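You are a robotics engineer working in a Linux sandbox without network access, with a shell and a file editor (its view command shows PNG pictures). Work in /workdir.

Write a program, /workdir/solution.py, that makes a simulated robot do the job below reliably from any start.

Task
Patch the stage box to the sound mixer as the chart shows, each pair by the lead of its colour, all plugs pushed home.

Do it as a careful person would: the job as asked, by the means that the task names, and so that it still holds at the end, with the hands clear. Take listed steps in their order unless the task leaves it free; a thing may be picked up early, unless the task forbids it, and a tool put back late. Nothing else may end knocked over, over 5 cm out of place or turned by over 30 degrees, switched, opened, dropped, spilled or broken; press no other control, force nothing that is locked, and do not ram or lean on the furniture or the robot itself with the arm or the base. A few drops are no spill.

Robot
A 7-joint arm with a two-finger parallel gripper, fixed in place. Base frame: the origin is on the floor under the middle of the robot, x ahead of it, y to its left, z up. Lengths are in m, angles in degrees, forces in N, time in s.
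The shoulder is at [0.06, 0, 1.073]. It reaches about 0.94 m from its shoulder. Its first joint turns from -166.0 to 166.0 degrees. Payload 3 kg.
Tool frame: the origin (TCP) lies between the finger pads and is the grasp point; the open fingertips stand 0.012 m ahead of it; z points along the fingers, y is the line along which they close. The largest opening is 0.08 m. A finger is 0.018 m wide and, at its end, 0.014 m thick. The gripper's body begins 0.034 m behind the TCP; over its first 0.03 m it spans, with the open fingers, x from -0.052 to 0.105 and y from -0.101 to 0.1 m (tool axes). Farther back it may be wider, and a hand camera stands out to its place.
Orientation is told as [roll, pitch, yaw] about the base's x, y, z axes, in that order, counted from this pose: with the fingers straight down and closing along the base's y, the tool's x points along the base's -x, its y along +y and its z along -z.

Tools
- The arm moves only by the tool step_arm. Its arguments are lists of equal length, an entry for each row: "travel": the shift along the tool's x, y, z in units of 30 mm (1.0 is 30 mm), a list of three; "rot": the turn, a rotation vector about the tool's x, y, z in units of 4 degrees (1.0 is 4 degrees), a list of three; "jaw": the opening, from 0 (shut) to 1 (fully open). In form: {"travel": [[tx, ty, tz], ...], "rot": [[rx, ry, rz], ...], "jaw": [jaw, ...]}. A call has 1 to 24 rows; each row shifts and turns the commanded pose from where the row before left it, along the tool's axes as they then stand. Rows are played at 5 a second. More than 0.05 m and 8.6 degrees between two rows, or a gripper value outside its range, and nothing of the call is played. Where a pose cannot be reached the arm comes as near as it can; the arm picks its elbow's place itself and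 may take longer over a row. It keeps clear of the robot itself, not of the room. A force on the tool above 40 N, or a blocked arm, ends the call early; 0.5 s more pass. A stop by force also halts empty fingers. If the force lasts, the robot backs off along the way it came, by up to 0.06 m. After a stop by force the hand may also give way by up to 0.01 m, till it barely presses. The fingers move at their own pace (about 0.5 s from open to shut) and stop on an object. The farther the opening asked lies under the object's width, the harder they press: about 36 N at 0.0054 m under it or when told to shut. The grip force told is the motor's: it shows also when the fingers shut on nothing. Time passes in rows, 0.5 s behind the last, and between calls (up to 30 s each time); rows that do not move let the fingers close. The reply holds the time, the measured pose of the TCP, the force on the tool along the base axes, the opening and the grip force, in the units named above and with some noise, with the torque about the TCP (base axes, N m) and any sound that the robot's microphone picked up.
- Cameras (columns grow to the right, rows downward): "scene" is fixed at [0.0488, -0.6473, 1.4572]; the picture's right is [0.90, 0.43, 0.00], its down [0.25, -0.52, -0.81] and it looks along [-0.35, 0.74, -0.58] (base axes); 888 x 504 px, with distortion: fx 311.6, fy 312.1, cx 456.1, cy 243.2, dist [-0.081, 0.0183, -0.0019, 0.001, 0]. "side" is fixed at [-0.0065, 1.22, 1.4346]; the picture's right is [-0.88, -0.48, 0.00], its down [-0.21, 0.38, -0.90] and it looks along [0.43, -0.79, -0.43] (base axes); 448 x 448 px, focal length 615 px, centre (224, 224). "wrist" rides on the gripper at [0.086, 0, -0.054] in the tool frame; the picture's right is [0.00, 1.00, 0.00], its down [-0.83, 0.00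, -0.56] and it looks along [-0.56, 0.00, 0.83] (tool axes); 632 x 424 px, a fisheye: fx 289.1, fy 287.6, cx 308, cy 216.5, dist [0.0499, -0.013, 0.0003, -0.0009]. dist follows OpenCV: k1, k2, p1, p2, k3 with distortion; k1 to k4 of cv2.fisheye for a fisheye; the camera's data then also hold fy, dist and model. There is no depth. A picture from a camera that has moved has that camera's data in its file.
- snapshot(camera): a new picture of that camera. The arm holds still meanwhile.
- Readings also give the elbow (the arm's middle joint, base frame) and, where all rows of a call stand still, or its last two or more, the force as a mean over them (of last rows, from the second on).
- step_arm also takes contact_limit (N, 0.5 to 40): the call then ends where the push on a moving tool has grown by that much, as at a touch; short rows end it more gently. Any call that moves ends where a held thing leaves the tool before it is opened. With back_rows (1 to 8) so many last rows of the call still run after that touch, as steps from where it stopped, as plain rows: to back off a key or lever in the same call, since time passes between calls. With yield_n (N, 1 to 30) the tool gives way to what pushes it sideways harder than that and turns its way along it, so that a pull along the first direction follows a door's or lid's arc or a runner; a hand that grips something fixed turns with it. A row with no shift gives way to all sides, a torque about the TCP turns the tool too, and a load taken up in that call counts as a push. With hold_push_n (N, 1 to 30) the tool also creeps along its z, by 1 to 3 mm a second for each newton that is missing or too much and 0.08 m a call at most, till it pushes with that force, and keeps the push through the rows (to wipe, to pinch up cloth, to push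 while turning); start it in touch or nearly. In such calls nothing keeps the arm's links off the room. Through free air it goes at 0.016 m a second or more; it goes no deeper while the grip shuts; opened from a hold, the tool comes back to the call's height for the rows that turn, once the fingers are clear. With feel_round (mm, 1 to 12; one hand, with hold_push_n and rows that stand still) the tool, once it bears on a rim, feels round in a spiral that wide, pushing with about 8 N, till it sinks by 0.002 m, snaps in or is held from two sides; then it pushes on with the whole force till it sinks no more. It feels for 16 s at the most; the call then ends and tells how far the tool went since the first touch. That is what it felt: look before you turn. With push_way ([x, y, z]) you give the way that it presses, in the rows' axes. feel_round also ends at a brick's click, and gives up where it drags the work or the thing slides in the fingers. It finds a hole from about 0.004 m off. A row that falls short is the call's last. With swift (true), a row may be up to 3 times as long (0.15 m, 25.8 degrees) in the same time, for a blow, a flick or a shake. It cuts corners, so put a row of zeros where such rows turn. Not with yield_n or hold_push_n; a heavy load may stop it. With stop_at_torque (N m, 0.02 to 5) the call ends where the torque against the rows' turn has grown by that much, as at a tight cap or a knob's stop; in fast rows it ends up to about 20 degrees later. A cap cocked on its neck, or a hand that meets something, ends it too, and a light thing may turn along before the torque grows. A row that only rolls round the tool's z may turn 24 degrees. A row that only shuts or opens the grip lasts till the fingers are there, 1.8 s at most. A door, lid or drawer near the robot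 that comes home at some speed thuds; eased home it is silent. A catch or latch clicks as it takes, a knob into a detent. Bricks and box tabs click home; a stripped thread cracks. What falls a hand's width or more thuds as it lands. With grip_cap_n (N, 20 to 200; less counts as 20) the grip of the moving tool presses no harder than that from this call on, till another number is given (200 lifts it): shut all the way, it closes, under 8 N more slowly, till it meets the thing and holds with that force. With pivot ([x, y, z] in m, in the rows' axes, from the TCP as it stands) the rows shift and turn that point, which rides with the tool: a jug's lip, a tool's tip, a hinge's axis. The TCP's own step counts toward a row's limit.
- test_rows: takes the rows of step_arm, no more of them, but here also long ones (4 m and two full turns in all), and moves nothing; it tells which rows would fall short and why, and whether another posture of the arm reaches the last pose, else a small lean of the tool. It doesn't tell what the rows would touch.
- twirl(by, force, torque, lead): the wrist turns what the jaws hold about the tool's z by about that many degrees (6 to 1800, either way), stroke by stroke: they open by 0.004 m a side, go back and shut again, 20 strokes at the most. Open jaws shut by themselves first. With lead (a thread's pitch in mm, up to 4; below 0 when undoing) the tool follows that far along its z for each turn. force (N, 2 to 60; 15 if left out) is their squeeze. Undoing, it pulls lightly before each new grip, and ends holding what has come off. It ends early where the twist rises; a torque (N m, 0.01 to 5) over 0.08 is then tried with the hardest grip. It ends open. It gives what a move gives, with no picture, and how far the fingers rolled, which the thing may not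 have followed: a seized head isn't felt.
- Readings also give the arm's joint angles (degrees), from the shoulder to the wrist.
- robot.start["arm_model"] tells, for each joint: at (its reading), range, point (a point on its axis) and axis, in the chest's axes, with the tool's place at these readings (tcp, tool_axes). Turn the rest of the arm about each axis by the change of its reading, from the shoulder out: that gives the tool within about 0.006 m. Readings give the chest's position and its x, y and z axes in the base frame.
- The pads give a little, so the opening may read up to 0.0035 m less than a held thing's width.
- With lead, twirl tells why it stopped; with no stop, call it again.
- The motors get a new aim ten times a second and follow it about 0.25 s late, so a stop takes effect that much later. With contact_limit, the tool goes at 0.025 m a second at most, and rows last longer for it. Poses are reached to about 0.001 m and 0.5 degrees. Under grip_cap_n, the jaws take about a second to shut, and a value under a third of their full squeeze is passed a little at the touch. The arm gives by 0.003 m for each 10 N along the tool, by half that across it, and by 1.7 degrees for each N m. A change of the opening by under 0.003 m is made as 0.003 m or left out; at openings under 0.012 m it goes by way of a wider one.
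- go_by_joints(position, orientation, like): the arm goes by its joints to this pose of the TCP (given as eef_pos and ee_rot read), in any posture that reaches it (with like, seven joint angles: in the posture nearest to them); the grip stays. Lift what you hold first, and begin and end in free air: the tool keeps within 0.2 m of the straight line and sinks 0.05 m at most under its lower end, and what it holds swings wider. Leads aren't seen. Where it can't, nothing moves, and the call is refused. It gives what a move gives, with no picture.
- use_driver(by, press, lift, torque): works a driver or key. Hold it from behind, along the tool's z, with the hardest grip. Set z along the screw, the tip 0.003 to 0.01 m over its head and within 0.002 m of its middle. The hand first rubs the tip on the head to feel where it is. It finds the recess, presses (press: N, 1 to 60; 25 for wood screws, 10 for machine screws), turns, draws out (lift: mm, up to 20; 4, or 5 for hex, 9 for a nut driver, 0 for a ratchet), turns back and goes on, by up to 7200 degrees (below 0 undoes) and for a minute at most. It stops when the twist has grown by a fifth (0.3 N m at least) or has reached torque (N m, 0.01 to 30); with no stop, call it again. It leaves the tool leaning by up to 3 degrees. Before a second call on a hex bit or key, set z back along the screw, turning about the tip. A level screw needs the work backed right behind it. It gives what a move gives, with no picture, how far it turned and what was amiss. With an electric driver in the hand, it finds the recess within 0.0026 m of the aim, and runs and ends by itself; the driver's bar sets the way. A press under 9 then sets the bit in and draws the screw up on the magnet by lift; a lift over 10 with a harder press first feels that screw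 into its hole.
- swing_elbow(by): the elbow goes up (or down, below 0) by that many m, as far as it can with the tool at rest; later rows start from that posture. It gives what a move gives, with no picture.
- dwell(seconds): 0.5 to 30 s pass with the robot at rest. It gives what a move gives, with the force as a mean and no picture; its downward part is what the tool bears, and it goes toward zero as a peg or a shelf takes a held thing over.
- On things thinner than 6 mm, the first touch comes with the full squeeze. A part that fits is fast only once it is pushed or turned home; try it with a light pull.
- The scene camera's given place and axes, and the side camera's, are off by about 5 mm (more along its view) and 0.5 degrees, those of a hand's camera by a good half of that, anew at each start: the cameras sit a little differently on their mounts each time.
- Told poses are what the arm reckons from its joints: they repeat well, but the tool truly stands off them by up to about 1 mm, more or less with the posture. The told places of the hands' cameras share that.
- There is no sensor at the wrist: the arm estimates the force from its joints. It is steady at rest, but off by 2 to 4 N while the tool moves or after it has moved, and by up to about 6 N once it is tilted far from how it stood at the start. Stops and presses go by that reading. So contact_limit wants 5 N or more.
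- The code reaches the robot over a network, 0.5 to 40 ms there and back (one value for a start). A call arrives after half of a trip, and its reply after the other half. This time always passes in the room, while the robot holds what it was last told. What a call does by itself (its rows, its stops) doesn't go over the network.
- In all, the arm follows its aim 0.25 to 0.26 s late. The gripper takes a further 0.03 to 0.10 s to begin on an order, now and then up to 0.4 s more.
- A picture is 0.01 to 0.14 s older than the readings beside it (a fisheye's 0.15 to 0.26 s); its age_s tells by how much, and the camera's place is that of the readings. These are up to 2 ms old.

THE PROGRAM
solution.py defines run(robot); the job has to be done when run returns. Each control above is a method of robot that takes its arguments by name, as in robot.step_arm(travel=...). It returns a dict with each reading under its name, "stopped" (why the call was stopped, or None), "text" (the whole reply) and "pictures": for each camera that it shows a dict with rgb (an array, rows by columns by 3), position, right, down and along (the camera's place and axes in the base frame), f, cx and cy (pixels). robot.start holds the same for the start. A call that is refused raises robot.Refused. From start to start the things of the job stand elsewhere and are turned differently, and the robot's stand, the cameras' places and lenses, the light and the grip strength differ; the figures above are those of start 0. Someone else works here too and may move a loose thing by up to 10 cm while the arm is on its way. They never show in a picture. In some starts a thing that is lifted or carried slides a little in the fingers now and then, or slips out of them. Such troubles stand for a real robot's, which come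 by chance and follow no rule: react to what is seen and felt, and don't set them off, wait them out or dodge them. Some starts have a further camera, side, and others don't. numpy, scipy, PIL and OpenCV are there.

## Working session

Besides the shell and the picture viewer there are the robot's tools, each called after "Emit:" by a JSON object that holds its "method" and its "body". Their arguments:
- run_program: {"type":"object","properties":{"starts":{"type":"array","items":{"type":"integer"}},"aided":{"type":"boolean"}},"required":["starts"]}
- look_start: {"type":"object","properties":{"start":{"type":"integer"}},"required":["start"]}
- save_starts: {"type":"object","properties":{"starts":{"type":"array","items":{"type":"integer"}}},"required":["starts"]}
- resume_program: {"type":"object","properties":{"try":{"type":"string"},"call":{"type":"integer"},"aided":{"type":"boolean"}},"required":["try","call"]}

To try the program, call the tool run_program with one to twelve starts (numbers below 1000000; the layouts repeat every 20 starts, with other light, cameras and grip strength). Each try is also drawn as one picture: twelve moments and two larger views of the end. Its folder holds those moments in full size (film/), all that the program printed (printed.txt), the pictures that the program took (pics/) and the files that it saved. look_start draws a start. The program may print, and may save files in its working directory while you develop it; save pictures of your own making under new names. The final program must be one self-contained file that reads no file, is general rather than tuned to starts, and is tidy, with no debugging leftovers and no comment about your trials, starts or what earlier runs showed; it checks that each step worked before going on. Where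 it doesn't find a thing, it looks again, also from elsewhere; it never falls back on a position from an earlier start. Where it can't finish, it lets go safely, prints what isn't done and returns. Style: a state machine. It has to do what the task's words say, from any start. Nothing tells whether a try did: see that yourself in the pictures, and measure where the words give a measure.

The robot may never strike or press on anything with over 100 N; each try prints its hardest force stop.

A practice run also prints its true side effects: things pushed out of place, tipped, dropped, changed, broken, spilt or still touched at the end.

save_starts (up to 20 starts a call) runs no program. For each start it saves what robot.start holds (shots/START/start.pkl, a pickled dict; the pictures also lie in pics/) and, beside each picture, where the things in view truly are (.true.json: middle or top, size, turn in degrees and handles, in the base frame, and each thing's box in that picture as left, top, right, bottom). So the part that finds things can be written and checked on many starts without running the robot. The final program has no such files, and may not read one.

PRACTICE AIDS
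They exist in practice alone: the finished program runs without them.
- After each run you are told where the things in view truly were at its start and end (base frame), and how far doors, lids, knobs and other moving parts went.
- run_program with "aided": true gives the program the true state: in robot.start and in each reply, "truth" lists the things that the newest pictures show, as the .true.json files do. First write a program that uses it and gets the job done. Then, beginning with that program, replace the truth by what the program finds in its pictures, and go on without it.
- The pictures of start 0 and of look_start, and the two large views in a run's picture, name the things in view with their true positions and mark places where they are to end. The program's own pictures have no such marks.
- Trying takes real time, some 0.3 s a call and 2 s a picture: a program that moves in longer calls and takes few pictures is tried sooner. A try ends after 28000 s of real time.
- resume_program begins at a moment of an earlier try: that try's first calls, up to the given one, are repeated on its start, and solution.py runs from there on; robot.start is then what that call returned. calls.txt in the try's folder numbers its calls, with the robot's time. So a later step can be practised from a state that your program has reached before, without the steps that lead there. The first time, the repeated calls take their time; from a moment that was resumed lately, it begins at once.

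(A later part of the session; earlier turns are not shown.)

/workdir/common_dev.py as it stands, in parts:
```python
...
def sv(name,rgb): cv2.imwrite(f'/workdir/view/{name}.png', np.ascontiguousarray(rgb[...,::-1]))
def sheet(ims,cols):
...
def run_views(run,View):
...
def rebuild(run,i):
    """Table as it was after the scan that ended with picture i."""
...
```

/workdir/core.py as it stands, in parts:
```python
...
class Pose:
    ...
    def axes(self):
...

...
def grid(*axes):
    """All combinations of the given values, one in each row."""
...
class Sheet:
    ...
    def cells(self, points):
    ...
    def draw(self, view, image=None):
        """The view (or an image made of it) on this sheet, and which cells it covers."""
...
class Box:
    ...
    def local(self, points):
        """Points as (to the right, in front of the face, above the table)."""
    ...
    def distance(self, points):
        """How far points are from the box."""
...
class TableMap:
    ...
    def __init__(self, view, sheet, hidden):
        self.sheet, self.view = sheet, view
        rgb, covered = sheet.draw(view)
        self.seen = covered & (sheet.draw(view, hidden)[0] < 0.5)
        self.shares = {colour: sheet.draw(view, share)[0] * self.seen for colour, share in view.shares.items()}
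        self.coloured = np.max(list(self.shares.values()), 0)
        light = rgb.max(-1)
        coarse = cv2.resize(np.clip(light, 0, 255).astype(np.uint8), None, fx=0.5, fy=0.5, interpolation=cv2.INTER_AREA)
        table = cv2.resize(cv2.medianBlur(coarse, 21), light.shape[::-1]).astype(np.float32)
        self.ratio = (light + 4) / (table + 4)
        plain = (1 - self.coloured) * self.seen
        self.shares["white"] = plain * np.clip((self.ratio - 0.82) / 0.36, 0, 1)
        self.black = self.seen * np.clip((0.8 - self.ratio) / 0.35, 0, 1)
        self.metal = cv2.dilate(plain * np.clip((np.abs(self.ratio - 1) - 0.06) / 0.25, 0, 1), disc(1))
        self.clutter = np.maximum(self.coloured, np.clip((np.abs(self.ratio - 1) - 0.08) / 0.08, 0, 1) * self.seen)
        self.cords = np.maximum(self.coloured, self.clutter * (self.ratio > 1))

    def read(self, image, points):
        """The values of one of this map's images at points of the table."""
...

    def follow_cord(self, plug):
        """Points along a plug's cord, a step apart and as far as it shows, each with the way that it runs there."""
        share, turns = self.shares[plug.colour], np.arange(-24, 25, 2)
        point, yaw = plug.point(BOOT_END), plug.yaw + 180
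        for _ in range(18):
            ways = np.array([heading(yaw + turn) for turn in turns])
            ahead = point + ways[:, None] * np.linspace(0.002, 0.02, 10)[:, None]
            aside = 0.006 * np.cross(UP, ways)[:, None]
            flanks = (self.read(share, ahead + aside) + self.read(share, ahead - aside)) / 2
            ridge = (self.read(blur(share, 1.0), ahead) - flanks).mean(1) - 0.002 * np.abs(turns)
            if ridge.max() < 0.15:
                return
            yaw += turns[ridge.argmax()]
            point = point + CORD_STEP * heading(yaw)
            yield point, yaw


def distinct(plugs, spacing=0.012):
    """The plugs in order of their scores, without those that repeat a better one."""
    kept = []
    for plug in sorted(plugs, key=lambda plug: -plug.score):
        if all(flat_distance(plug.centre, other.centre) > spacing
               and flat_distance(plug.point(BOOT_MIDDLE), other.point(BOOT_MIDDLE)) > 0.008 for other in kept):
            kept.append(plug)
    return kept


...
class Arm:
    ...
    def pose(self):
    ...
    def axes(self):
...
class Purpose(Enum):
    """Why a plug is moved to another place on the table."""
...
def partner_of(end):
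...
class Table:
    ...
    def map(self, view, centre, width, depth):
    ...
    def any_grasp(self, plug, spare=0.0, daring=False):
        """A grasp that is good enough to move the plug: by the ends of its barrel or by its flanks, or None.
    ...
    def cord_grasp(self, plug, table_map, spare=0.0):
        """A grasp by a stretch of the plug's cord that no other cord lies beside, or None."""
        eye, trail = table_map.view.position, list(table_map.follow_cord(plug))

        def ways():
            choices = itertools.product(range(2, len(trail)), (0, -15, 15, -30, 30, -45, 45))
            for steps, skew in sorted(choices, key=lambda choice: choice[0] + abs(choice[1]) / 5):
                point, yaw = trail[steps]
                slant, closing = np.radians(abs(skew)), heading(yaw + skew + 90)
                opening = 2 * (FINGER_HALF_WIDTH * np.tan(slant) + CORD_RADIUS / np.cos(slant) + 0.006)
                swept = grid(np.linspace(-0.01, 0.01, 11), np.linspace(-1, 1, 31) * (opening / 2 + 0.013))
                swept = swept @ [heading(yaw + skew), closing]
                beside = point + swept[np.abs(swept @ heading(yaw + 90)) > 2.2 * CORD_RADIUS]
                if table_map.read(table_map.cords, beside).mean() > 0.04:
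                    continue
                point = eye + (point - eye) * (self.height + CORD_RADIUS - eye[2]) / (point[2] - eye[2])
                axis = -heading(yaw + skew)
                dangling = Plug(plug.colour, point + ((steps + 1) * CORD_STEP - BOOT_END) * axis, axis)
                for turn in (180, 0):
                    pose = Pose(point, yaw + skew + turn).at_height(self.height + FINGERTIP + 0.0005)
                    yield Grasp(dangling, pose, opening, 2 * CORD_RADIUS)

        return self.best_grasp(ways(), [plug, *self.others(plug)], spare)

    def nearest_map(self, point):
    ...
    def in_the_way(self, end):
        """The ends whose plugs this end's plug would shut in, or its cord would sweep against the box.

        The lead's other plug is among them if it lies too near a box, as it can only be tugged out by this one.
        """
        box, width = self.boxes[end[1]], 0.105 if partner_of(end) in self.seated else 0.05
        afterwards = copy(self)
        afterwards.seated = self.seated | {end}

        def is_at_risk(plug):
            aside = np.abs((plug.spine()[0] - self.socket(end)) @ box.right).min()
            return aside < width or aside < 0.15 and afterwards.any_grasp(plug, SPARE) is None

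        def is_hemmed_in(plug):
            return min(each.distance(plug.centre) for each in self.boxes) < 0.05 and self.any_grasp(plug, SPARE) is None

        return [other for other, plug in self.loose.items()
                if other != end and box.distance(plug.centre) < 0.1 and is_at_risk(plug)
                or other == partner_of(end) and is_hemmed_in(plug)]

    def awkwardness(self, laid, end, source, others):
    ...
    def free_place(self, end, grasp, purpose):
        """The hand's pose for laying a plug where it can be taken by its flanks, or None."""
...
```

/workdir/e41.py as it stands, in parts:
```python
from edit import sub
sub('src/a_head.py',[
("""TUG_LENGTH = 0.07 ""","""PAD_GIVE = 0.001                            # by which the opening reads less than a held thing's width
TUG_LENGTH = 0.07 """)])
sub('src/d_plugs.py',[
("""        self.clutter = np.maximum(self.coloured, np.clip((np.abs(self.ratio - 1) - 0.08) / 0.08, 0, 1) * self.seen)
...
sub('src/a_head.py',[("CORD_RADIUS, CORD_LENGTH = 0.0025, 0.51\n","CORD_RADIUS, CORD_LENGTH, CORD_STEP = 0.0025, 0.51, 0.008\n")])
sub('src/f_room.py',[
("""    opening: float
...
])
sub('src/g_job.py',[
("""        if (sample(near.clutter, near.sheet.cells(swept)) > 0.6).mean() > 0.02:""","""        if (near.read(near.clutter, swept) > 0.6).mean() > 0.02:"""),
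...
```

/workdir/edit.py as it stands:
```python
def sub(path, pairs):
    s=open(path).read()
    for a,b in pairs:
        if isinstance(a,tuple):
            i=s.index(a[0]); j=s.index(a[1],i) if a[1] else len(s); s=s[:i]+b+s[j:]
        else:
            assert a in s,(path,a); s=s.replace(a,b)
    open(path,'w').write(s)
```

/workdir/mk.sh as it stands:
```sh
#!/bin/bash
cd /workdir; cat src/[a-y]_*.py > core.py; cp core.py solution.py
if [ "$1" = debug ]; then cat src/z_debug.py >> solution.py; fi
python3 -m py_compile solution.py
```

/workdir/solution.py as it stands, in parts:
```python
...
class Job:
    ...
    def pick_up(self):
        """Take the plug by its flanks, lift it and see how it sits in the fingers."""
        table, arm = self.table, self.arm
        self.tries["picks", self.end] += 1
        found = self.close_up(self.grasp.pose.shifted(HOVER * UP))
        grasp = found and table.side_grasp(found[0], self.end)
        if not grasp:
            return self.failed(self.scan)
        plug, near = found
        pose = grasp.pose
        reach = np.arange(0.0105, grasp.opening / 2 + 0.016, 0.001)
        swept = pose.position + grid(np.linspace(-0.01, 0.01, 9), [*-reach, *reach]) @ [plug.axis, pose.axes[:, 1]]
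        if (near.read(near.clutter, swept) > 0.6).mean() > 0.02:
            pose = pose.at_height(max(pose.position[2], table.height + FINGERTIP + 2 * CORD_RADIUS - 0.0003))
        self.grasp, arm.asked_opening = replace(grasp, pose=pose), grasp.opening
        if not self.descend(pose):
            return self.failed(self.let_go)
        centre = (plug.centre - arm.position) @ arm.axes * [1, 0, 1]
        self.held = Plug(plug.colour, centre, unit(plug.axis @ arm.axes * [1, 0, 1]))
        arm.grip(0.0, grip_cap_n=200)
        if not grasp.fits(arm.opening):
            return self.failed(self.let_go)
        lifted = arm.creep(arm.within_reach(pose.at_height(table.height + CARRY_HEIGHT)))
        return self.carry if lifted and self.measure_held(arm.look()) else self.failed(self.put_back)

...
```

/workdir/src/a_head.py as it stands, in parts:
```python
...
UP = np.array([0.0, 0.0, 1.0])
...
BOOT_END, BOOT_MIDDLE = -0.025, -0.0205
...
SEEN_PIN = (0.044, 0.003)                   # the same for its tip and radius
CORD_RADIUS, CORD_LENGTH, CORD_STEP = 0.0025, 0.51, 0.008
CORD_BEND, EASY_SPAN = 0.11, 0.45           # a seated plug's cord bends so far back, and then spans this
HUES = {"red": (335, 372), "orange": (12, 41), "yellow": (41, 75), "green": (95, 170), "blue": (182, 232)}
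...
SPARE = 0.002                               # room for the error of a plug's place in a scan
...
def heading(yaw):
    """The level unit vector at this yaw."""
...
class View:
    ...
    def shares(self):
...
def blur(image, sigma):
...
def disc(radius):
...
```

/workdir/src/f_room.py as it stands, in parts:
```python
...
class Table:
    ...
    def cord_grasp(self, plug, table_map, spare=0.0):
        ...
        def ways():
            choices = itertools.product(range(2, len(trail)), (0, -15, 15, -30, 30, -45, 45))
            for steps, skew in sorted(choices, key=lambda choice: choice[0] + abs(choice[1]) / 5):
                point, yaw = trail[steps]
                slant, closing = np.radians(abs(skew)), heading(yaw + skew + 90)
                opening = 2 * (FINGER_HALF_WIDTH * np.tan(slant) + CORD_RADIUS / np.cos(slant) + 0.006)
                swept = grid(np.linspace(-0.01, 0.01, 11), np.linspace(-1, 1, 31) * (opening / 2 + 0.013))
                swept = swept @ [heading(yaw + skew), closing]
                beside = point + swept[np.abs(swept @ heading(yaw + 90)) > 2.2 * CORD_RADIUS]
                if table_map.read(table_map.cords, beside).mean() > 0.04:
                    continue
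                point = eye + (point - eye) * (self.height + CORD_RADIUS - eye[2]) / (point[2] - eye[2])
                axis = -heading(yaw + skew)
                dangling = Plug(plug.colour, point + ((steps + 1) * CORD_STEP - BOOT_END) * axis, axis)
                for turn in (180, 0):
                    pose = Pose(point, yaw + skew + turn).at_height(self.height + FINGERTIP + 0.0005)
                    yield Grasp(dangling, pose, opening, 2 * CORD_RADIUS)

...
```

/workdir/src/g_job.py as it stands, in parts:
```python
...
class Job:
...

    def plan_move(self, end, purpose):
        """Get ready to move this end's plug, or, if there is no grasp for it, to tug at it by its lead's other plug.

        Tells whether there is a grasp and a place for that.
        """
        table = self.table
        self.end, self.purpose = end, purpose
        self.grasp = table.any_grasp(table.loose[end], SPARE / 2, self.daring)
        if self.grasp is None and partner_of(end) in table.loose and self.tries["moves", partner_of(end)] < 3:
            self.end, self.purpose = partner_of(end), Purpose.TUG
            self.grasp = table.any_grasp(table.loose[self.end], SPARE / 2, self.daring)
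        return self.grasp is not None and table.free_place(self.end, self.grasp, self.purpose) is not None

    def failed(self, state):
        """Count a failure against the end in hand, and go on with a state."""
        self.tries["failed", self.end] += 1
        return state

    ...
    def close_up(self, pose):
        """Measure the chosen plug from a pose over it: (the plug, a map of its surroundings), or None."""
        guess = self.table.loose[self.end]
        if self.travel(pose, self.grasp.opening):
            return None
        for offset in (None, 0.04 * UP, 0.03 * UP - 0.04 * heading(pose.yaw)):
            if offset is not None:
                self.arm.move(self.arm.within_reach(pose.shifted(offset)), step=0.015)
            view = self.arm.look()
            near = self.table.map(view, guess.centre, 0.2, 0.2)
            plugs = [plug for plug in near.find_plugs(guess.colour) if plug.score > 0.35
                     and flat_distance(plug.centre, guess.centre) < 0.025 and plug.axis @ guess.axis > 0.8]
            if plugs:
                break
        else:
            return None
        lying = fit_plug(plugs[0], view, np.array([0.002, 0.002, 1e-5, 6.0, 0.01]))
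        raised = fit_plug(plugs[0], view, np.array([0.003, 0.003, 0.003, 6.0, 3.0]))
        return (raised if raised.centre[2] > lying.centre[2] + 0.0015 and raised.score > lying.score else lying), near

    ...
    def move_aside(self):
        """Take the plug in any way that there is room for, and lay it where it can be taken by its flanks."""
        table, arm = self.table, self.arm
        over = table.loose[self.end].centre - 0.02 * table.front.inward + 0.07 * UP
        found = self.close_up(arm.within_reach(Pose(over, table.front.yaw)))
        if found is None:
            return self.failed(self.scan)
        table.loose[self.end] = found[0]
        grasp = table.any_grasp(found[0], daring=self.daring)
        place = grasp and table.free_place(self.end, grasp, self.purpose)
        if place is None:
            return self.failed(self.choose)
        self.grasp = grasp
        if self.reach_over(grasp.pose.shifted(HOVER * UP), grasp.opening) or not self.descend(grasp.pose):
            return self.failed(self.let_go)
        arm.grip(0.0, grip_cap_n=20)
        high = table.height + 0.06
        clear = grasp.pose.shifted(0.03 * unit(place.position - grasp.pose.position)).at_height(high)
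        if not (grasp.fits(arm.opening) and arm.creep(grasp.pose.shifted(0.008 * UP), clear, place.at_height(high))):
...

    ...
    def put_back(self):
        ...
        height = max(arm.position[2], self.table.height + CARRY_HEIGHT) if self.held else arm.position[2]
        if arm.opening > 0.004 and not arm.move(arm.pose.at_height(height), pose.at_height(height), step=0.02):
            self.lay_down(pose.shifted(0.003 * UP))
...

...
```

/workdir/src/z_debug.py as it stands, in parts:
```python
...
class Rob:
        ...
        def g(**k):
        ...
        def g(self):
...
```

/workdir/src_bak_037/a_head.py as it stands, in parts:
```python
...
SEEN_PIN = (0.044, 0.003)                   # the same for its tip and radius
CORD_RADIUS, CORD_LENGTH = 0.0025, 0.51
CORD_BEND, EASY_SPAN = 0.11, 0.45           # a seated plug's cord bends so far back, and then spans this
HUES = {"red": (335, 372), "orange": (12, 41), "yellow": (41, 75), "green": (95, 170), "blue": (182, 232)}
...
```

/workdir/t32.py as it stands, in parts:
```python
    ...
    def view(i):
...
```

```bash
cd /workdir; cat > e42.py <<'E'
from edit import sub
sub('src/g_job.py',[
(("    def plan_move(self","    def failed("),'''    def grasp_to_move(self, plug, table_map, spare=0.0):
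        """The surest grasp that there is room for to move a plug aside, or None."""
        table = self.table
        return (table.any_grasp(plug, spare) or table.cord_grasp(plug, table_map, spare)
                or (table.any_grasp(plug, spare, daring=True) if self.daring else None))

    def plan_move(self, end, purpose):
        """Get ready to move this end's plug, or else to tug at it by its lead's other plug.

        Tells whether there is a grasp and a place for that.
        """
        table, ways = self.table, [(end, purpose)]
        if partner_of(end) in table.loose and self.tries["moves", partner_of(end)] < 3:
            ways.append((partner_of(end), Purpose.TUG))
        for self.end, self.purpose in ways:
            plug = table.loose[self.end]
            self.grasp = self.grasp_to_move(plug, table.nearest_map(plug.centre), SPARE / 2)
            if self.grasp is not None:
                return table.free_place(self.end, self.grasp, self.purpose) is not None
        return False

'''),
("near = self.table.map(view, guess.centre, 0.2, 0.2)","near = self.table.map(view, guess.centre, 0.32, 0.32)"),
("grasp = table.any_grasp(found[0], daring=self.daring)","grasp = self.grasp_to_move(*found)"),
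("if arm.opening > 0.004 and not","if arm.opening > 0.002 and not"),
])
E
PYTHONPATH=. python3 e42.py && ./mk.sh debug; sed -n 33,50p common_dev.py; grep -n "^scan\|^  pic\|^move_aside\|^  place" runs/038_start1014/trace.txt | sed -n '14,130p' | cut -d: -f2- | cut -c1-60 | tr '\n' ';' | sed 's/  */ /g' | cut -c1-2200
```

```text
def rebuild(run,i):
    """Table as it was after the scan that ended with picture i."""
    import core
    L,V=run_views(run,core.View); k=int(re.search(r'start(\d+)',glob.glob(f'/workdir/runs/{run}*')[0]).group(1))
    class R: start=load(k%20); Refused=Exception
    arm=core.Arm(R); arm.reading=L[i]['reading']; t=L[i]['table']
    T=core.Table(arm,[core.Box(*b) for b in t['boxes']],None); T.sockets=t['sockets']; T.seated=t['seated']
    T.loose={e:core.Plug(**p) for e,p in t['loose'].items()}
    j=i
    while L[j]['state']=='scan':
        v=V[j]; a=np.sign(T.front.local(v.position)[0])*0.2
        T.maps.append(T.map(v,T.front.middle+a*T.front.right-0.14*T.front.inward,0.56,0.42)); j-=1
    f=[n for n in range(1,len(L)) if L[n]['state']=='scan'][:2]
    T.edge=core.find_edge([V[n] for n in f],T.front,0.18)
    return L,V,T
scan call51 t60; pic 14; pic 15;move_aside ('yellow', 0) call57 t69; pic 16; place ('yellow', 0) DRAW_OUT grasp op0.044 yaw-0 lean-0 ro;scan call71 t96; pic 17; pic 18; pic 19; pic 20; pic 21; pic 22;scan call108 t149; pic 23; pic 24;move_aside ('orange', 1) call115 t158; pic 25; place ('orange', 1) DRAW_OUT grasp op0.044 yaw-3 lean-0 ro;scan call129 t185; pic 26; pic 27;move_aside ('orange', 0) call136 t196; pic 28; place ('orange', 0) MAKE_ROOM grasp op0.044 yaw-3 lean-0 r;scan call150 t217; pic 29; pic 30; pic 31; pic 32; pic 33; pic 34;scan call186 t269; pic 35; pic 36;move_aside ('white', 0) call193 t278; pic 37; place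 ('white', 0) MAKE_ROOM grasp op0.044 yaw7 lean-0 rol;scan call207 t302; pic 38; pic 39; pic 40; pic 41; pic 42; pic 43;scan call244 t356; pic 44; pic 45;move_aside ('red', 0) call251 t365; pic 46; place ('red', 0) TUG grasp op0.044 yaw-3 lean-0 roll0 room;scan call265 t390; pic 47; pic 48;move_aside ('red', 0) call272 t400; pic 49; place ('red', 0) TUG grasp op0.044 yaw2 lean-0 roll0 room4;scan call286 t424; pic 50; pic 51; place ('red', 0) TUG grasp op0.044 yaw6 lean-0 roll0 room4; pic 52; pic 53; pic 54; pic 55;scan call322 t476; pic 56; pic 57; place ('red', 0) TUG grasp op0.044 yaw7 lean-0 roll0 room4; pic 58; pic 59; pic 60; pic 61;scan call359 t527; pic 62; pic 63; place ('red', 0) TUG grasp op0.044 yaw6 lean-0 roll0 room4; pic 64; pic 65; pic 66; pic 67;scan call396 t578; pic 68; pic 69; place ('red', 0) TUG grasp op0.044 yaw6 lean-0 roll0 room4; place ('red', 0) TUG grasp op0.044 yaw6 lean-0 roll0 room4; place ('red', 0) TUG grasp op0.044 yaw6 lean-0 roll0 room4;move_aside ('red', 1) call403 t587; pic 70; place ('red', 1) MAKE_ROOM grasp op0.044 yaw18 lean22 roll;scan call412 t602; pic 71; pic 72; place ('red', 0) TUG grasp op0.044 yaw5 lean-0 roll0 room4; place ('red', 0) TUG grasp op0.044 yaw5 lean-0 roll0 room4; place ('red', 0) TUG grasp op0.044 yaw5 lean-0 roll0 room4; place ('red', 0) TUG grasp op0.044 yaw5 lean-0 roll0 room4; place ('red', 0) TUG grasp op0.044 yaw5 lean-0 roll0 room4;move_aside ('green', 1) call419 t613; pic 73; place ('green', 1) MAKE_ROOM grasp op0.044 yaw-3 lean18 ro;scan call433 t642; pic 74; pic 75;move_as
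```

```bash
cd /workdir; cat > t37.py <<'E'
from common_dev import *
import core,time,sys
from core import *
ims=[]
for run,i in eval(sys.argv[1]):
    L,V,T=rebuild(run,i)
    for m in T.maps[:2]:
        if T.front.local(m.view.position)[0]*eval(sys.argv[2])<0: continue
        im=np.clip(m.sheet.draw(m.view)[0],0,255).astype(np.uint8).copy(); out=[]
        im=cv2.resize(im,None,fx=1.6,fy=1.6)
        px=lambda p: tuple(int(x) for x in m.sheet.cells(p)*1.6)
        for e,p in T.loose.items():
            if T.nearest_map(p.centre) is not m: continue
            for q,_ in m.follow_cord(p): cv2.circle(im,px(q),2,(0,0,0),-1)
            t=time.time(); g=T.cord_grasp(p,m,SPARE/2); dt=time.time()-t
            a=T.any_grasp(p,SPARE/2)
            if g is not None:
                for s in (-1,1):
                    c=g.pose.position+grid([-.009,.009],[s*g.opening/2,s*(g.opening/2+.013)])@g.pose.axes.T[:2]
                    cv2.polylines(im,[np.array([px(c[k]) for k in (0,1,3,2)])],True,(255,0,255),1)
            out.append(f"{e[0][0]}{e[1]}:{'P' if a else '-'}{'C' if g else '-'} {dt:.2f}")
        print(run,i,out); ims.append(im[40:560])
sv('a',sheet(ims,2))
E
python3 t37.py "[('038_start1014',15),('038_start1014',45),('038_start1014',72),('038_start1015',15)]" 1
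```

```text
038_start1014 15 ['r1:PC 0.03', 'o1:PC 0.01', 'y1:PC 0.01', 'g1:P- 0.00', 'b1:PC 0.01', 'w1:PC 0.01']
038_start1014 45 ['r1:-C 0.02', 'o1:PC 0.01', 'g1:P- 0.00', 'b1:PC 0.01', 'w1:PC 0.01']
038_start1014 72 ['r1:-- 0.01', 'o1:PC 0.01', 'g1:P- 0.00', 'b1:PC 0.01', 'w1:P- 0.03']
038_start1015 15 ['r1:PC 0.04', 'o1:PC 0.01', 'y1:PC 0.01', 'g1:-C 0.06', 'b1:PC 0.01', 'w1:PC 0.01']
```

View /workdir/view/a.png

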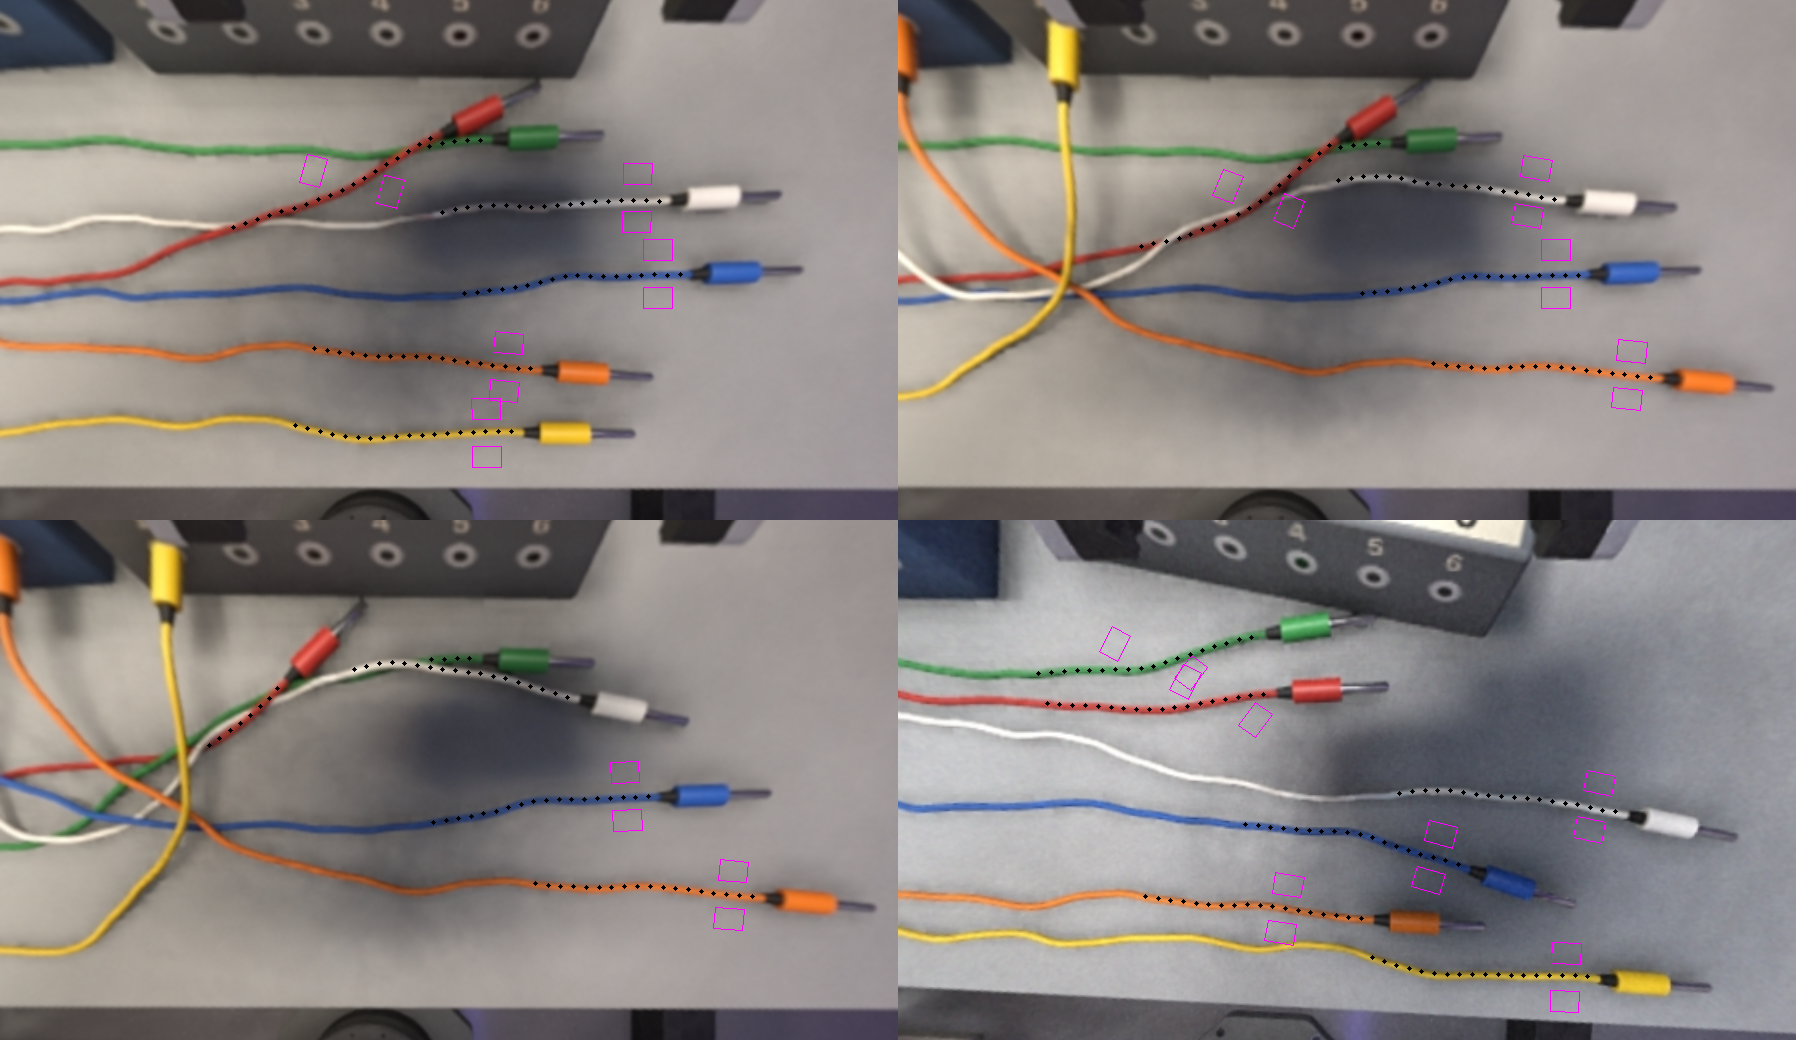

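```bash
cd /workdir; cat > e43.py <<'E'
from edit import sub
sub('src/d_plugs.py',[
("""        self.cords = np.maximum(self.coloured, self.clutter * (self.ratio > 1))
""","""        streaks = cv2.morphologyEx(blur(np.log(light + 10), 1.0), cv2.MORPH_TOPHAT, disc(4))
        self.cords = np.maximum(self.coloured, np.clip((streaks - 0.04) / 0.04, 0, 1) * self.seen)
"""),
(("    def follow_cord(","\n\ndef distinct("),'''    def follow_cord(self, plug):
        """The places near a plug where its cord shows, as (length from the barrel's middle, point, yaw)."""
        share, turns = blur(self.shares[plug.colour], 1.0), np.arange(-24, 25, 2)
        point, yaw, step = plug.point(BOOT_END), plug.yaw + 180, 0.008
        for length in np.arange(step - BOOT_END, 0.17, step):
            ways = np.array([heading(yaw + turn) for turn in turns])
            ahead = point + ways[:, None] * np.linspace(0.002, 0.02, 10)[:, None]
            aside = 0.006 * np.cross(UP, ways)[:, None]
            ridge = self.read(share, ahead) - (self.read(share, ahead + aside) + self.read(share, ahead - aside)) / 2
            best = np.argmax(ridge.mean(1) - 0.002 * np.abs(turns))
            point, yaw = point + step * ways[best], yaw + turns[best]
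            if ridge[best, :7].min() > 0.15:
                yield length, point, yaw
''')])
sub('src/a_head.py',[("CORD_RADIUS, CORD_LENGTH, CORD_STEP = 0.0025, 0.51, 0.008\n","CORD_RADIUS, CORD_LENGTH = 0.0025, 0.51\n")])
sub('src/f_room.py',[
(("        eye, trail = table_map","                slant, closing"),'''        eye = table_map.view.position
        choices = [(*place, skew) for place in table_map.follow_cord(plug) if place[0] > 0.045
                   for skew in (0, -15, 15, -30, 30, -45, 45)]

        def ways():
            for length, point, yaw, skew in sorted(choices, key=lambda choice: choice[0] + 0.0015 * abs(choice[3])):
'''),
("point + ((steps + 1) * CORD_STEP - BOOT_END) * axis, axis)","point + length * axis, axis)"),
("""        The lead's other plug is among them if it lies too near a box, as it can only be tugged out by this one.
""","""        So are those that can hardly be taken even now, as each lead that is plugged in makes that harder.
"""),
("""            return min(each.distance(plug.centre) for each in self.boxes) < 0.05 and self.any_grasp(plug, SPARE) is None
""","""            from_boxes = min(each.distance(plug.centre) for each in self.boxes)
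            return from_boxes < 0.05 and self.any_grasp(plug, 2 * SPARE) is None
"""),
("""                if other != end and box.distance(plug.centre) < 0.1 and is_at_risk(plug)
                or other == partner_of(end) and is_hemmed_in(plug)]
""","""                if other != end and (box.distance(plug.centre) < 0.1 and is_at_risk(plug) or is_hemmed_in(plug))]
"""),
])
E
PYTHONPATH=. python3 e43.py && ./mk.sh debug; sed -i 's/for q,_ in m.follow_cord/for _,q,_ in m.follow_cord/; s/im=cv2.resize(im,None,fx=1.6,fy=1.6)/im[...,1]=np.maximum(im[...,1],(m.cords*(1-m.coloured)*255).astype(np.uint8)); im[...,0]=im[...,0]*(1-m.cords*(1-m.coloured)); im=cv2.resize(im,None,fx=1.6,fy=1.6)/' t37.py; python3 t37.py "[('038_start1014',45),('038_start1014',72),('033_start212',15),('032_start74',15)]" 1
cat > t38.py <<'E'
from common_dev import *
from core import *
for d in sorted(glob.glob('runs/03[368]_*')):
    run=d.split('/')[1]
    L,V=run_views(run,View); i=next(n for n in range(1,len(L)) if L[n]['state']=='scan' and 'table' in L[n])
    L,V,T=rebuild(run,i); out=[]
    for e,p in T.loose.items():
        if min(b.distance(p.centre) for b in T.boxes)<0.05 and T.any_grasp(p,2*SPARE) is None:
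            out.append(f"{e[0][0]}{e[1]}:{'P' if T.any_grasp(p,SPARE/2) else '-'}{'C' if T.cord_grasp(p,T.nearest_map(p.centre),SPARE/2) else '-'}")
    if out: print(run,out)
E
python3 t38.py
```

```text
038_start1014 45 ['r1:-C 0.03', 'o1:PC 0.00', 'g1:P- 0.05', 'b1:PC 0.00', 'w1:PC 0.00']
038_start1014 72 ['r1:-- 0.01', 'o1:PC 0.00', 'g1:P- 0.00', 'b1:PC 0.00', 'w1:P- 0.05']
033_start212 15 ['r1:PC 0.00', 'o1:PC 0.01', 'y1:PC 0.00', 'g1:P- 0.01', 'b1:PC 0.03', 'w1:PC 0.00']
032_start74 15 ['r1:PC 0.02', 'o1:PC 0.00', 'y1:PC 0.00', 'g1:P- 0.02', 'b1:PC 0.00', 'w1:PC 0.00']
033_start200 ['g1:P-']
036_start1000 ['g1:P-']
038_start1014 ['r1:PC']
038_start1015 ['g1:-C']
```

View /workdir/view/a.png

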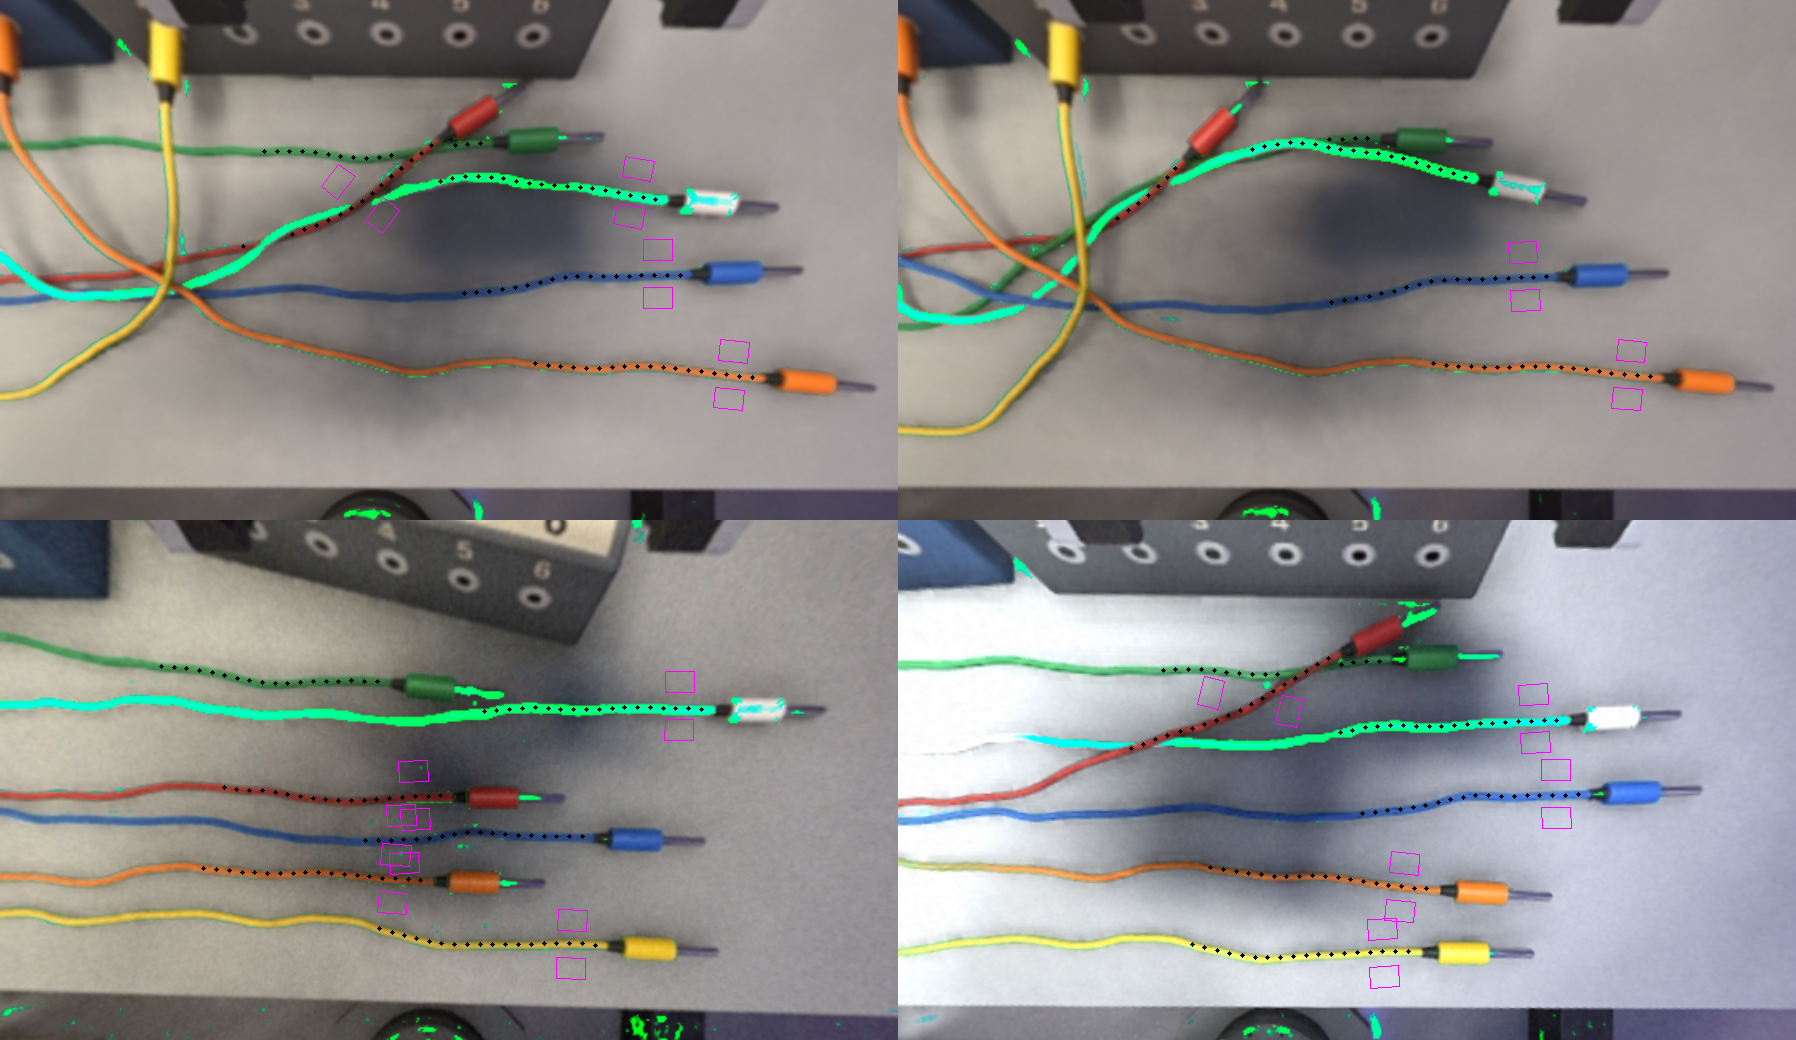

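```bash
cd /workdir; cat > e44.py <<'E'
from edit import sub
sub('src/f_room.py',[("swept = grid(np.linspace(-0.01, 0.01, 11),","swept = grid(np.linspace(-0.012, 0.012, 13),"),
(".mean() > 0.04:",".mean() > 0.02:")])
E
PYTHONPATH=. python3 e44.py && ./mk.sh debug; python3 t37.py "[('038_start1014',45),('038_start1014',15),('038_start1015',15),('032_start74',15)]" 1; cat > cordfirst.py <<'E'

_gtm = Job.grasp_to_move
Job.grasp_to_move = lambda self, plug, m, spare=0.0: self.table.cord_grasp(plug, m, spare) or _gtm(self, plug, m, spare)
E
cat cordfirst.py >> solution.py
```

```text
038_start1014 45 ['r1:-- 0.02', 'o1:PC 0.00', 'g1:P- 0.04', 'b1:PC 0.00', 'w1:PC 0.00']
038_start1014 15 ['r1:PC 0.01', 'o1:PC 0.00', 'y1:PC 0.00', 'g1:P- 0.02', 'b1:PC 0.00', 'w1:PC 0.00']
038_start1015 15 ['r1:PC 0.04', 'o1:PC 0.01', 'y1:PC 0.01', 'g1:-- 0.05', 'b1:PC 0.00', 'w1:PC 0.00']
032_start74 15 ['r1:PC 0.01', 'o1:PC 0.00', 'y1:PC 0.00', 'g1:P- 0.02', 'b1:PC 0.00', 'w1:PC 0.01']
```

Emit:
{"method": "run_program", "body": {"starts": [1014,1015], "aided": true}}

```text
start 1014: the program ran to its end; ended at 1040 s after 711 calls; force stops 0; side effects: none; picture: runs/039_start1014/film.png
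truly, at the start (base frame, m): red lead middle [0.321, 0.435, 0.744]; red plug middle [0.112, 0.63, 0.747], turned -140.0 degrees; red plug middle [0.573, 0.303, 0.747], turned -11.0 degrees; yellow lead middle [0.265, 0.326, 0.743]; yellow plug middle [0.062, 0.533, 0.747], turned -137.0 degrees; yellow plug middle [0.47, 0.121, 0.747], turned 47.0 degrees; green lead middle [0.376, 0.466, 0.743]; green plug middle [0.168, 0.668, 0.747], turned -134.0 degrees; green plug middle [0.586, 0.266, 0.747], turned 48.0 degrees; blue lead middle [0.401, 0.315, 0.743]; blue plug middle [0.197, 0.52, 0.747], turned 49.0 degrees; blue plug middle [0.615, 0.118, 0.747], turned -136.0 degrees; white lead middle [0.423, 0.356, 0.743]; white plug middle [0.207, 0.549, 0.747], turned 52.0 degrees; white plug middle [0.638, 0.161, 0.747], turned -139.0 degrees; orange lead middle [0.311, 0.356, 0.743]
truly, at the end (base frame, m): red lead middle [0.278, 0.435, 0.761]; red plug middle [0.247, 0.644, 0.78], turned 138.0 degrees; red plug middle [0.488, 0.417, 0.78], turned -45.0 degrees; yellow lead middle [0.267, 0.427, 0.76]; yellow plug middle [0.277, 0.618, 0.78], turned -37.0 degrees; yellow plug middle [0.46, 0.446, 0.78], turned 146.0 degrees; green lead middle [0.331, 0.387, 0.755]; green plug middle [0.307, 0.591, 0.78], turned 134.0 degrees; green plug middle [0.543, 0.359, 0.78], turned 135.0 degrees; blue lead middle [0.369, 0.349, 0.756]; blue plug middle [0.337, 0.565, 0.78], turned -32.0 degrees; blue plug middle [0.571, 0.331, 0.78], turned -47.0 degrees; white lead middle [0.344, 0.356, 0.759]; white plug middle [0.367, 0.539, 0.78], turned 140.0 degrees; white plug middle [0.515, 0.388, 0.78], turned 134.0 degrees; orange lead middle [0.398, 0.307, 0.759]
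All leads are plugged in as the chart shows.
dry0 mar1 y1 dro1 mao0 o0 maw0 w0 r1 b0 mag1 maw1 w1 g1 mag0 g0 y0 b1 o1 r0 | pics 115 calls 711 cpu 53 track min 0.91 margin 0.41

start 1015: the program ran to its end; ended at 1409 s after 908 calls; force stops 0; side effects: none; picture: runs/039_start1015/film.png
truly, at the start (base frame, m): red lead middle [0.383, 0.578, 0.744]; red plug middle [0.211, 0.811, 0.747], turned -144.0 degrees; red plug middle [0.589, 0.376, 0.747], turned 52.0 degrees; yellow lead middle [0.415, 0.315, 0.743]; yellow plug middle [0.215, 0.526, 0.747], turned -138.0 degrees; yellow plug middle [0.615, 0.105, 0.747], turned 46.0 degrees; green lead middle [0.381, 0.586, 0.743]; green plug middle [0.166, 0.78, 0.747], turned -133.0 degrees; green plug middle [0.61, 0.411, 0.747], turned 58.0 degrees; blue lead middle [0.411, 0.428, 0.743]; blue plug middle [0.198, 0.625, 0.747], turned 78.0 degrees; blue plug middle [0.594, 0.205, 0.747], turned -154.0 degrees; white lead middle [0.506, 0.387, 0.743]; white plug middle [0.321, 0.61, 0.747], turned -140.0 degrees; white plug middle [0.693, 0.167, 0.747], turned 37.0 degrees; orange lead middle [0.333, 0.435, 0.743]
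truly, at the end (base frame, m): red lead middle [0.328, 0.496, 0.751]; red plug middle [0.294, 0.719, 0.78], turned 137.0 degrees; red plug middle [0.534, 0.313, 0.747], turned 56.0 degrees; yellow lead middle [0.331, 0.504, 0.761]; yellow plug middle [0.324, 0.692, 0.78], turned 177.0 degrees; yellow plug middle [0.54, 0.523, 0.78], turned -51.0 degrees; green lead middle [0.404, 0.455, 0.757]; green plug middle [0.353, 0.664, 0.78], turned -39.0 degrees; green plug middle [0.611, 0.426, 0.78], turned 128.0 degrees; blue lead middle [0.414, 0.426, 0.759]; blue plug middle [0.382, 0.637, 0.78], turned 93.0 degrees; blue plug middle [0.635, 0.394, 0.78], turned -56.0 degrees; white lead middle [0.413, 0.424, 0.756]; white plug middle [0.411, 0.61, 0.78], turned -41.0 degrees; white plug middle [0.587, 0.459, 0.78], turned -54.0 degrees; orange lead middle [0.446, 0.38, 0.757]
Not done: the red lead is not home in the mixer.
dry0 tug0 y1 dro1 o0 maw0 w0 mag1 mar1 mar1 mar1 mar1 b0 mar1 mar1 mar1 mar1 mar1 w1 mar1 mar1 mar1 mar1 mar1 g1 g0 y0 mar1 mar1 mar1 b1 o1 mar0 r0 | pics 156 calls 908 cpu 86 track min 0.90 margin 0.36
```

```bash
cd /workdir; for s in 1014 1015; do echo == $s; awk '/^move_aside/{p=1} /^scan/{p=0} p' runs/039_start$s/trace.txt | grep -v "  fit\|^let_go" | sed 's/rot\[[^]]*\]//; s/heard=None//; s/stop=None//; s/{.grip_cap_n.: 20}//; s/grasp //; s/roll0//' | tr '\n' ' ' | sed 's/move_aside/\n/g; s/  */ /g' | cut -c1-270 | head -16; done; grep "^   [a-z][01]:" runs/039_start1015/trace.txt | grep -o "r1:[^ ]*" | tr '\n' ' '
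```

```text
== 1014

 ('yellow', 0) call57 t69 pic 16 place ('yellow', 0) DRAW_OUT op0.017 yaw80 lean0 w5 -> ([-303.3, 214.7], 84) 0.4s descend True miss[-0.1, -0.4, -0.6] F[-0.8, -1.1, 1.6] call66 t89 F[-0.8, -1.1, 1.6] op0.0036 
 ('red', 1) call80 t115 pic 19 place ('red', 1) MAKE_ROOM op0.02816580753730952 yaw-40 lean0 w5 -> ([33.2, 191.2], -78) 0.2s descend True miss[-0.3, -0.3, -0.3] F[-0.5, 0.5, 0.7] call89 t131 F[-0.5, 0.5, 0.8] op0.004 
 ('orange', 1) call140 t210 pic 28 place ('orange', 1) DRAW_OUT op0.017 yaw-93 lean0 w5 -> ([351.4, 185.2], -93) 0.3s descend True miss[-0.0, 0.5, -1.1] F[-0.7, 0.2, 1.1] call149 t230 F[0.8, -1.1, 0.4] op0.0036 
 ('orange', 0) call163 t256 pic 31 place ('orange', 0) MAKE_ROOM op0.044 yaw-8 lean10 w30 -> ([-159.8, 183.1], -3) 0.1s descend True miss[-0.3, -0.1, -0.6] F[0.2, 0.0, -0.6] call170 t267 F[-0.7, -2.1, -1.1] op0.0292 
 ('white', 0) call221 t340 pic 40 place ('white', 0) MAKE_ROOM op0.021999466365810624 yaw77 lean0 w5 -> ([-75.7, 170.8], 92) 0.2s descend True miss[0.1, -0.2, -0.8] F[-0.6, -0.4, 0.4] call230 t358 F[-0.6, -0.5, 0.4] op0.004 
 ('green', 1) call360 t536 pic 61 place ('green', 1) MAKE_ROOM op0.03707106781186547 yaw-18 lean0 w5 -> ([119.0, 141.1], -79) 0.1s descend True miss[-0.9, 0.1, 0.0] F[0.8, 0.7, 1.0] call369 t552 F[-0.3, 0.7, -0.3] op0.0036 
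 ('white', 1) call386 t583 pic 64 place ('white', 1) MAKE_ROOM op0.017 yaw-84 lean0 w5 -> ([128.0, 187.9], -98) 0.3s descend True miss[-0.2, 0.8, -2.3] F[-1.4, -2.4, 5.3] call395 t602 F[-0.6, 0.9, -0.2] op0.0036 
 ('green', 0) call490 t732 pic 79 place ('green', 0) MAKE_ROOM op0.03707106781186547 yaw19 lean0 w5 -> ([-201.2, 194.0], 77) 0.2s descend True miss[-0.2, -0.5, -0.4] F[-0.6, 0.4, -0.2] call499 t748 F[-0.3, -0.2, -0.1] op0.0036 
== 1015

 ('yellow', 0) call54 t59 pic 16 place ('yellow', 0) DRAW_OUT op0.017 yaw84 lean0 w5 -> ([-299.7, 202.8], 85) 0.4s descend True miss[0.0, -0.4, 0.4] F[-0.9, -0.1, 1.6] call63 t78 F[-0.5, 0.3, 1.3] op0.0036 
 ('green', 0) call80 t114 pic 19 place ('green', 0) TUG op0.017 yaw82 lean0 w5 -> ([-371.2, 68.5], 90) 0.0s descend True miss[-0.6, -0.5, -0.7] F[-0.7, -0.9, 0.6] call89 t133 F[-0.9, -0.8, 0.6] op0.0036 
 ('orange', 1) call140 t208 pic 28 place ('orange', 1) DRAW_OUT op0.017 yaw-97 lean0 w5 -> ([338.3, 223.4], -97) 0.3s descend True miss[-0.0, 0.3, 0.3] F[-1.2, 0.4, -1.5] call149 t228 F[-1.2, 0.2, -1.6] op0.0036 
 ('white', 0) call201 t307 pic 37 place ('white', 0) MAKE_ROOM op0.044 yaw-10 lean-0 w30 -> ([-155.2, 163.5], 1) 0.1s descend True miss[-0.3, -0.0, 0.6] F[-0.7, 0.1, 0.3] call208 t318 F[-1.2, -0.2, 1.1] op0.029 
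 ('green', 1) call266 t399 pic 48 place ('green', 1) MAKE_ROOM op0.044 yaw6 lean28 roll-0 w30 -> ([178.6, 179.9], -9) 0.1s descend True miss[-0.3, -0.0, 0.4] F[-1.9, 0.4, 1.8] call273 t410 F[-1.7, 0.6, 0.9] op0.029 
 ('red', 1) call287 t436 pic 51 place ('red', 1) MAKE_ROOM op0.021999466365810624 yaw-73 lean0 w5 -> ([7.7, 116.2], -94) 0.1s descend False miss[-0.3, 0.9, -3.3] F[0.1, -0.4, 6.7] 
 ('red', 1) call304 t469 pic 54 place ('red', 1) MAKE_ROOM op0.021999466365810624 yaw-75 lean0 w5 -> ([7.8, 114.8], -94) 0.1s descend False miss[-0.8, 1.0, -3.8] F[0.2, 0.9, 5.3] 
 ('red', 1) call321 t500 pic 57 place ('red', 1) MAKE_ROOM op0.021999466365810624 yaw-72 lean0 w5 -> ([7.7, 117.4], -93) 0.1s call329 t517 {'contact_limit': 9} F[-0.8, -0.6, 0.9] op0.0218 stop=stopped in row 9: the force on the tool changed by as much as was asked; the 
 ('red', 1) call338 t532 pic 60 place ('red', 1) MAKE_ROOM op0.021999466365810624 yaw-73 lean0 w5 -> ([7.7, 116.3], -94) 0.1s call346 t548 {'contact_limit': 9} F[-0.5, -1.9, 1.4] op0.0214 stop=stopped in row 9: the force on the tool changed by as much as was asked; the 
 ('red', 1) call392 t613 pic 69 place ('red', 1) MAKE_ROOM op0.021999466365810624 yaw-75 lean0 w5 -> ([7.8, 115.0], -94) 0.1s descend False miss[0.5, 1.3, -3.6] F[0.2, -0.4, 5.4] 
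 ('red', 1) call409 t643 pic 72 place ('red', 1) MAKE_ROOM op0.021999466365810624 yaw-73 lean0 w5 -> ([7.7, 116.3], -94) 0.1s descend False miss[-0.1, 0.5, -3.7] F[0.2, 0.7, 6.3] 
 ('red', 1) call426 t674 pic 75 place ('red', 1) MAKE_ROOM op0.021999466365810624 yaw-73 lean0 w5 -> ([7.7, 116.7], -94) 0.1s call434 t690 {'contact_limit': 9} F[-1.4, 2.1, 1.4] op0.0216 stop=stopped in row 9: the force on the tool changed by as much as was asked; the c
 ('red', 1) call443 t705 pic 78 place ('red', 1) MAKE_ROOM op0.021999466365810624 yaw-72 lean0 w5 -> ([7.7, 117.1], -93) 0.1s call451 t722 {'contact_limit': 9} F[0.5, 1.3, 2.8] op0.0216 stop=stopped in row 9: the force on the tool changed by as much as was asked; the co
 ('red', 1) call460 t737 pic 81 place ('red', 1) MAKE_ROOM op0.021999466365810624 yaw-74 lean0 w5 -> ([7.8, 115.5], -94) 0.1s call468 t753 {'contact_limit': 9} F[2.4, -0.1, 1.6] op0.0223 stop=stopped in row 9: the force on the tool changed by as much as was asked; the c
 ('red', 1) call514 t818 pic 90 place ('red', 1) MAKE_ROOM op0.021999466365810624 yaw-73 lean0 w5 -> ([7.5, 119.9], -94) 0.1s descend False miss[-0.7, 2.3, -3.5] F[-0.5, -0.8, 6.7] 
r1:0.99(181,61,-84) r1:0.99(180,62,-89) r1:0.99(181,62,-84) r1:0.99(181,61,-85) r1:0.99(181,61,-86) r1:0.99(181,61,-83) r1:0.99(181,61,-85) r1:0.99(181,61,-84) r1:0.99(181,63,-84) r1:0.99(181,63,-85) r1:0.99(181,63,-83) r1:1.00(181,64,-88) r1:0.99(181,63,-84) r1:0.99(181,63,-84) r1:0.99(181,64,-83) r1:0.99(181,63,-85) r1:0.99(181,63,-84) r1:0.99(182,63,-83) r1:0.99(181,63,-84) r1:0.99(181,63,-85) r1:0.99(181,63,-84) r1:0.99(181,63,-84) r1:0.99(181,63,-85) r1:0.99(181,63,-85) r1:0.99(181,64,-88) r1:0.99(182,62,-83) r1:0.94(179,62,-84) r1:0.94(179,62,-83) r1:0.95(182,62,-75) r1:0.90(182,61,-74) r1:0.99(177,137,-74) r1:0.67(179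,137,-67) r1:0.69(179,137,-67) r1:0.80(180,145,-80) r1:0.80(180,145,-80) 
```

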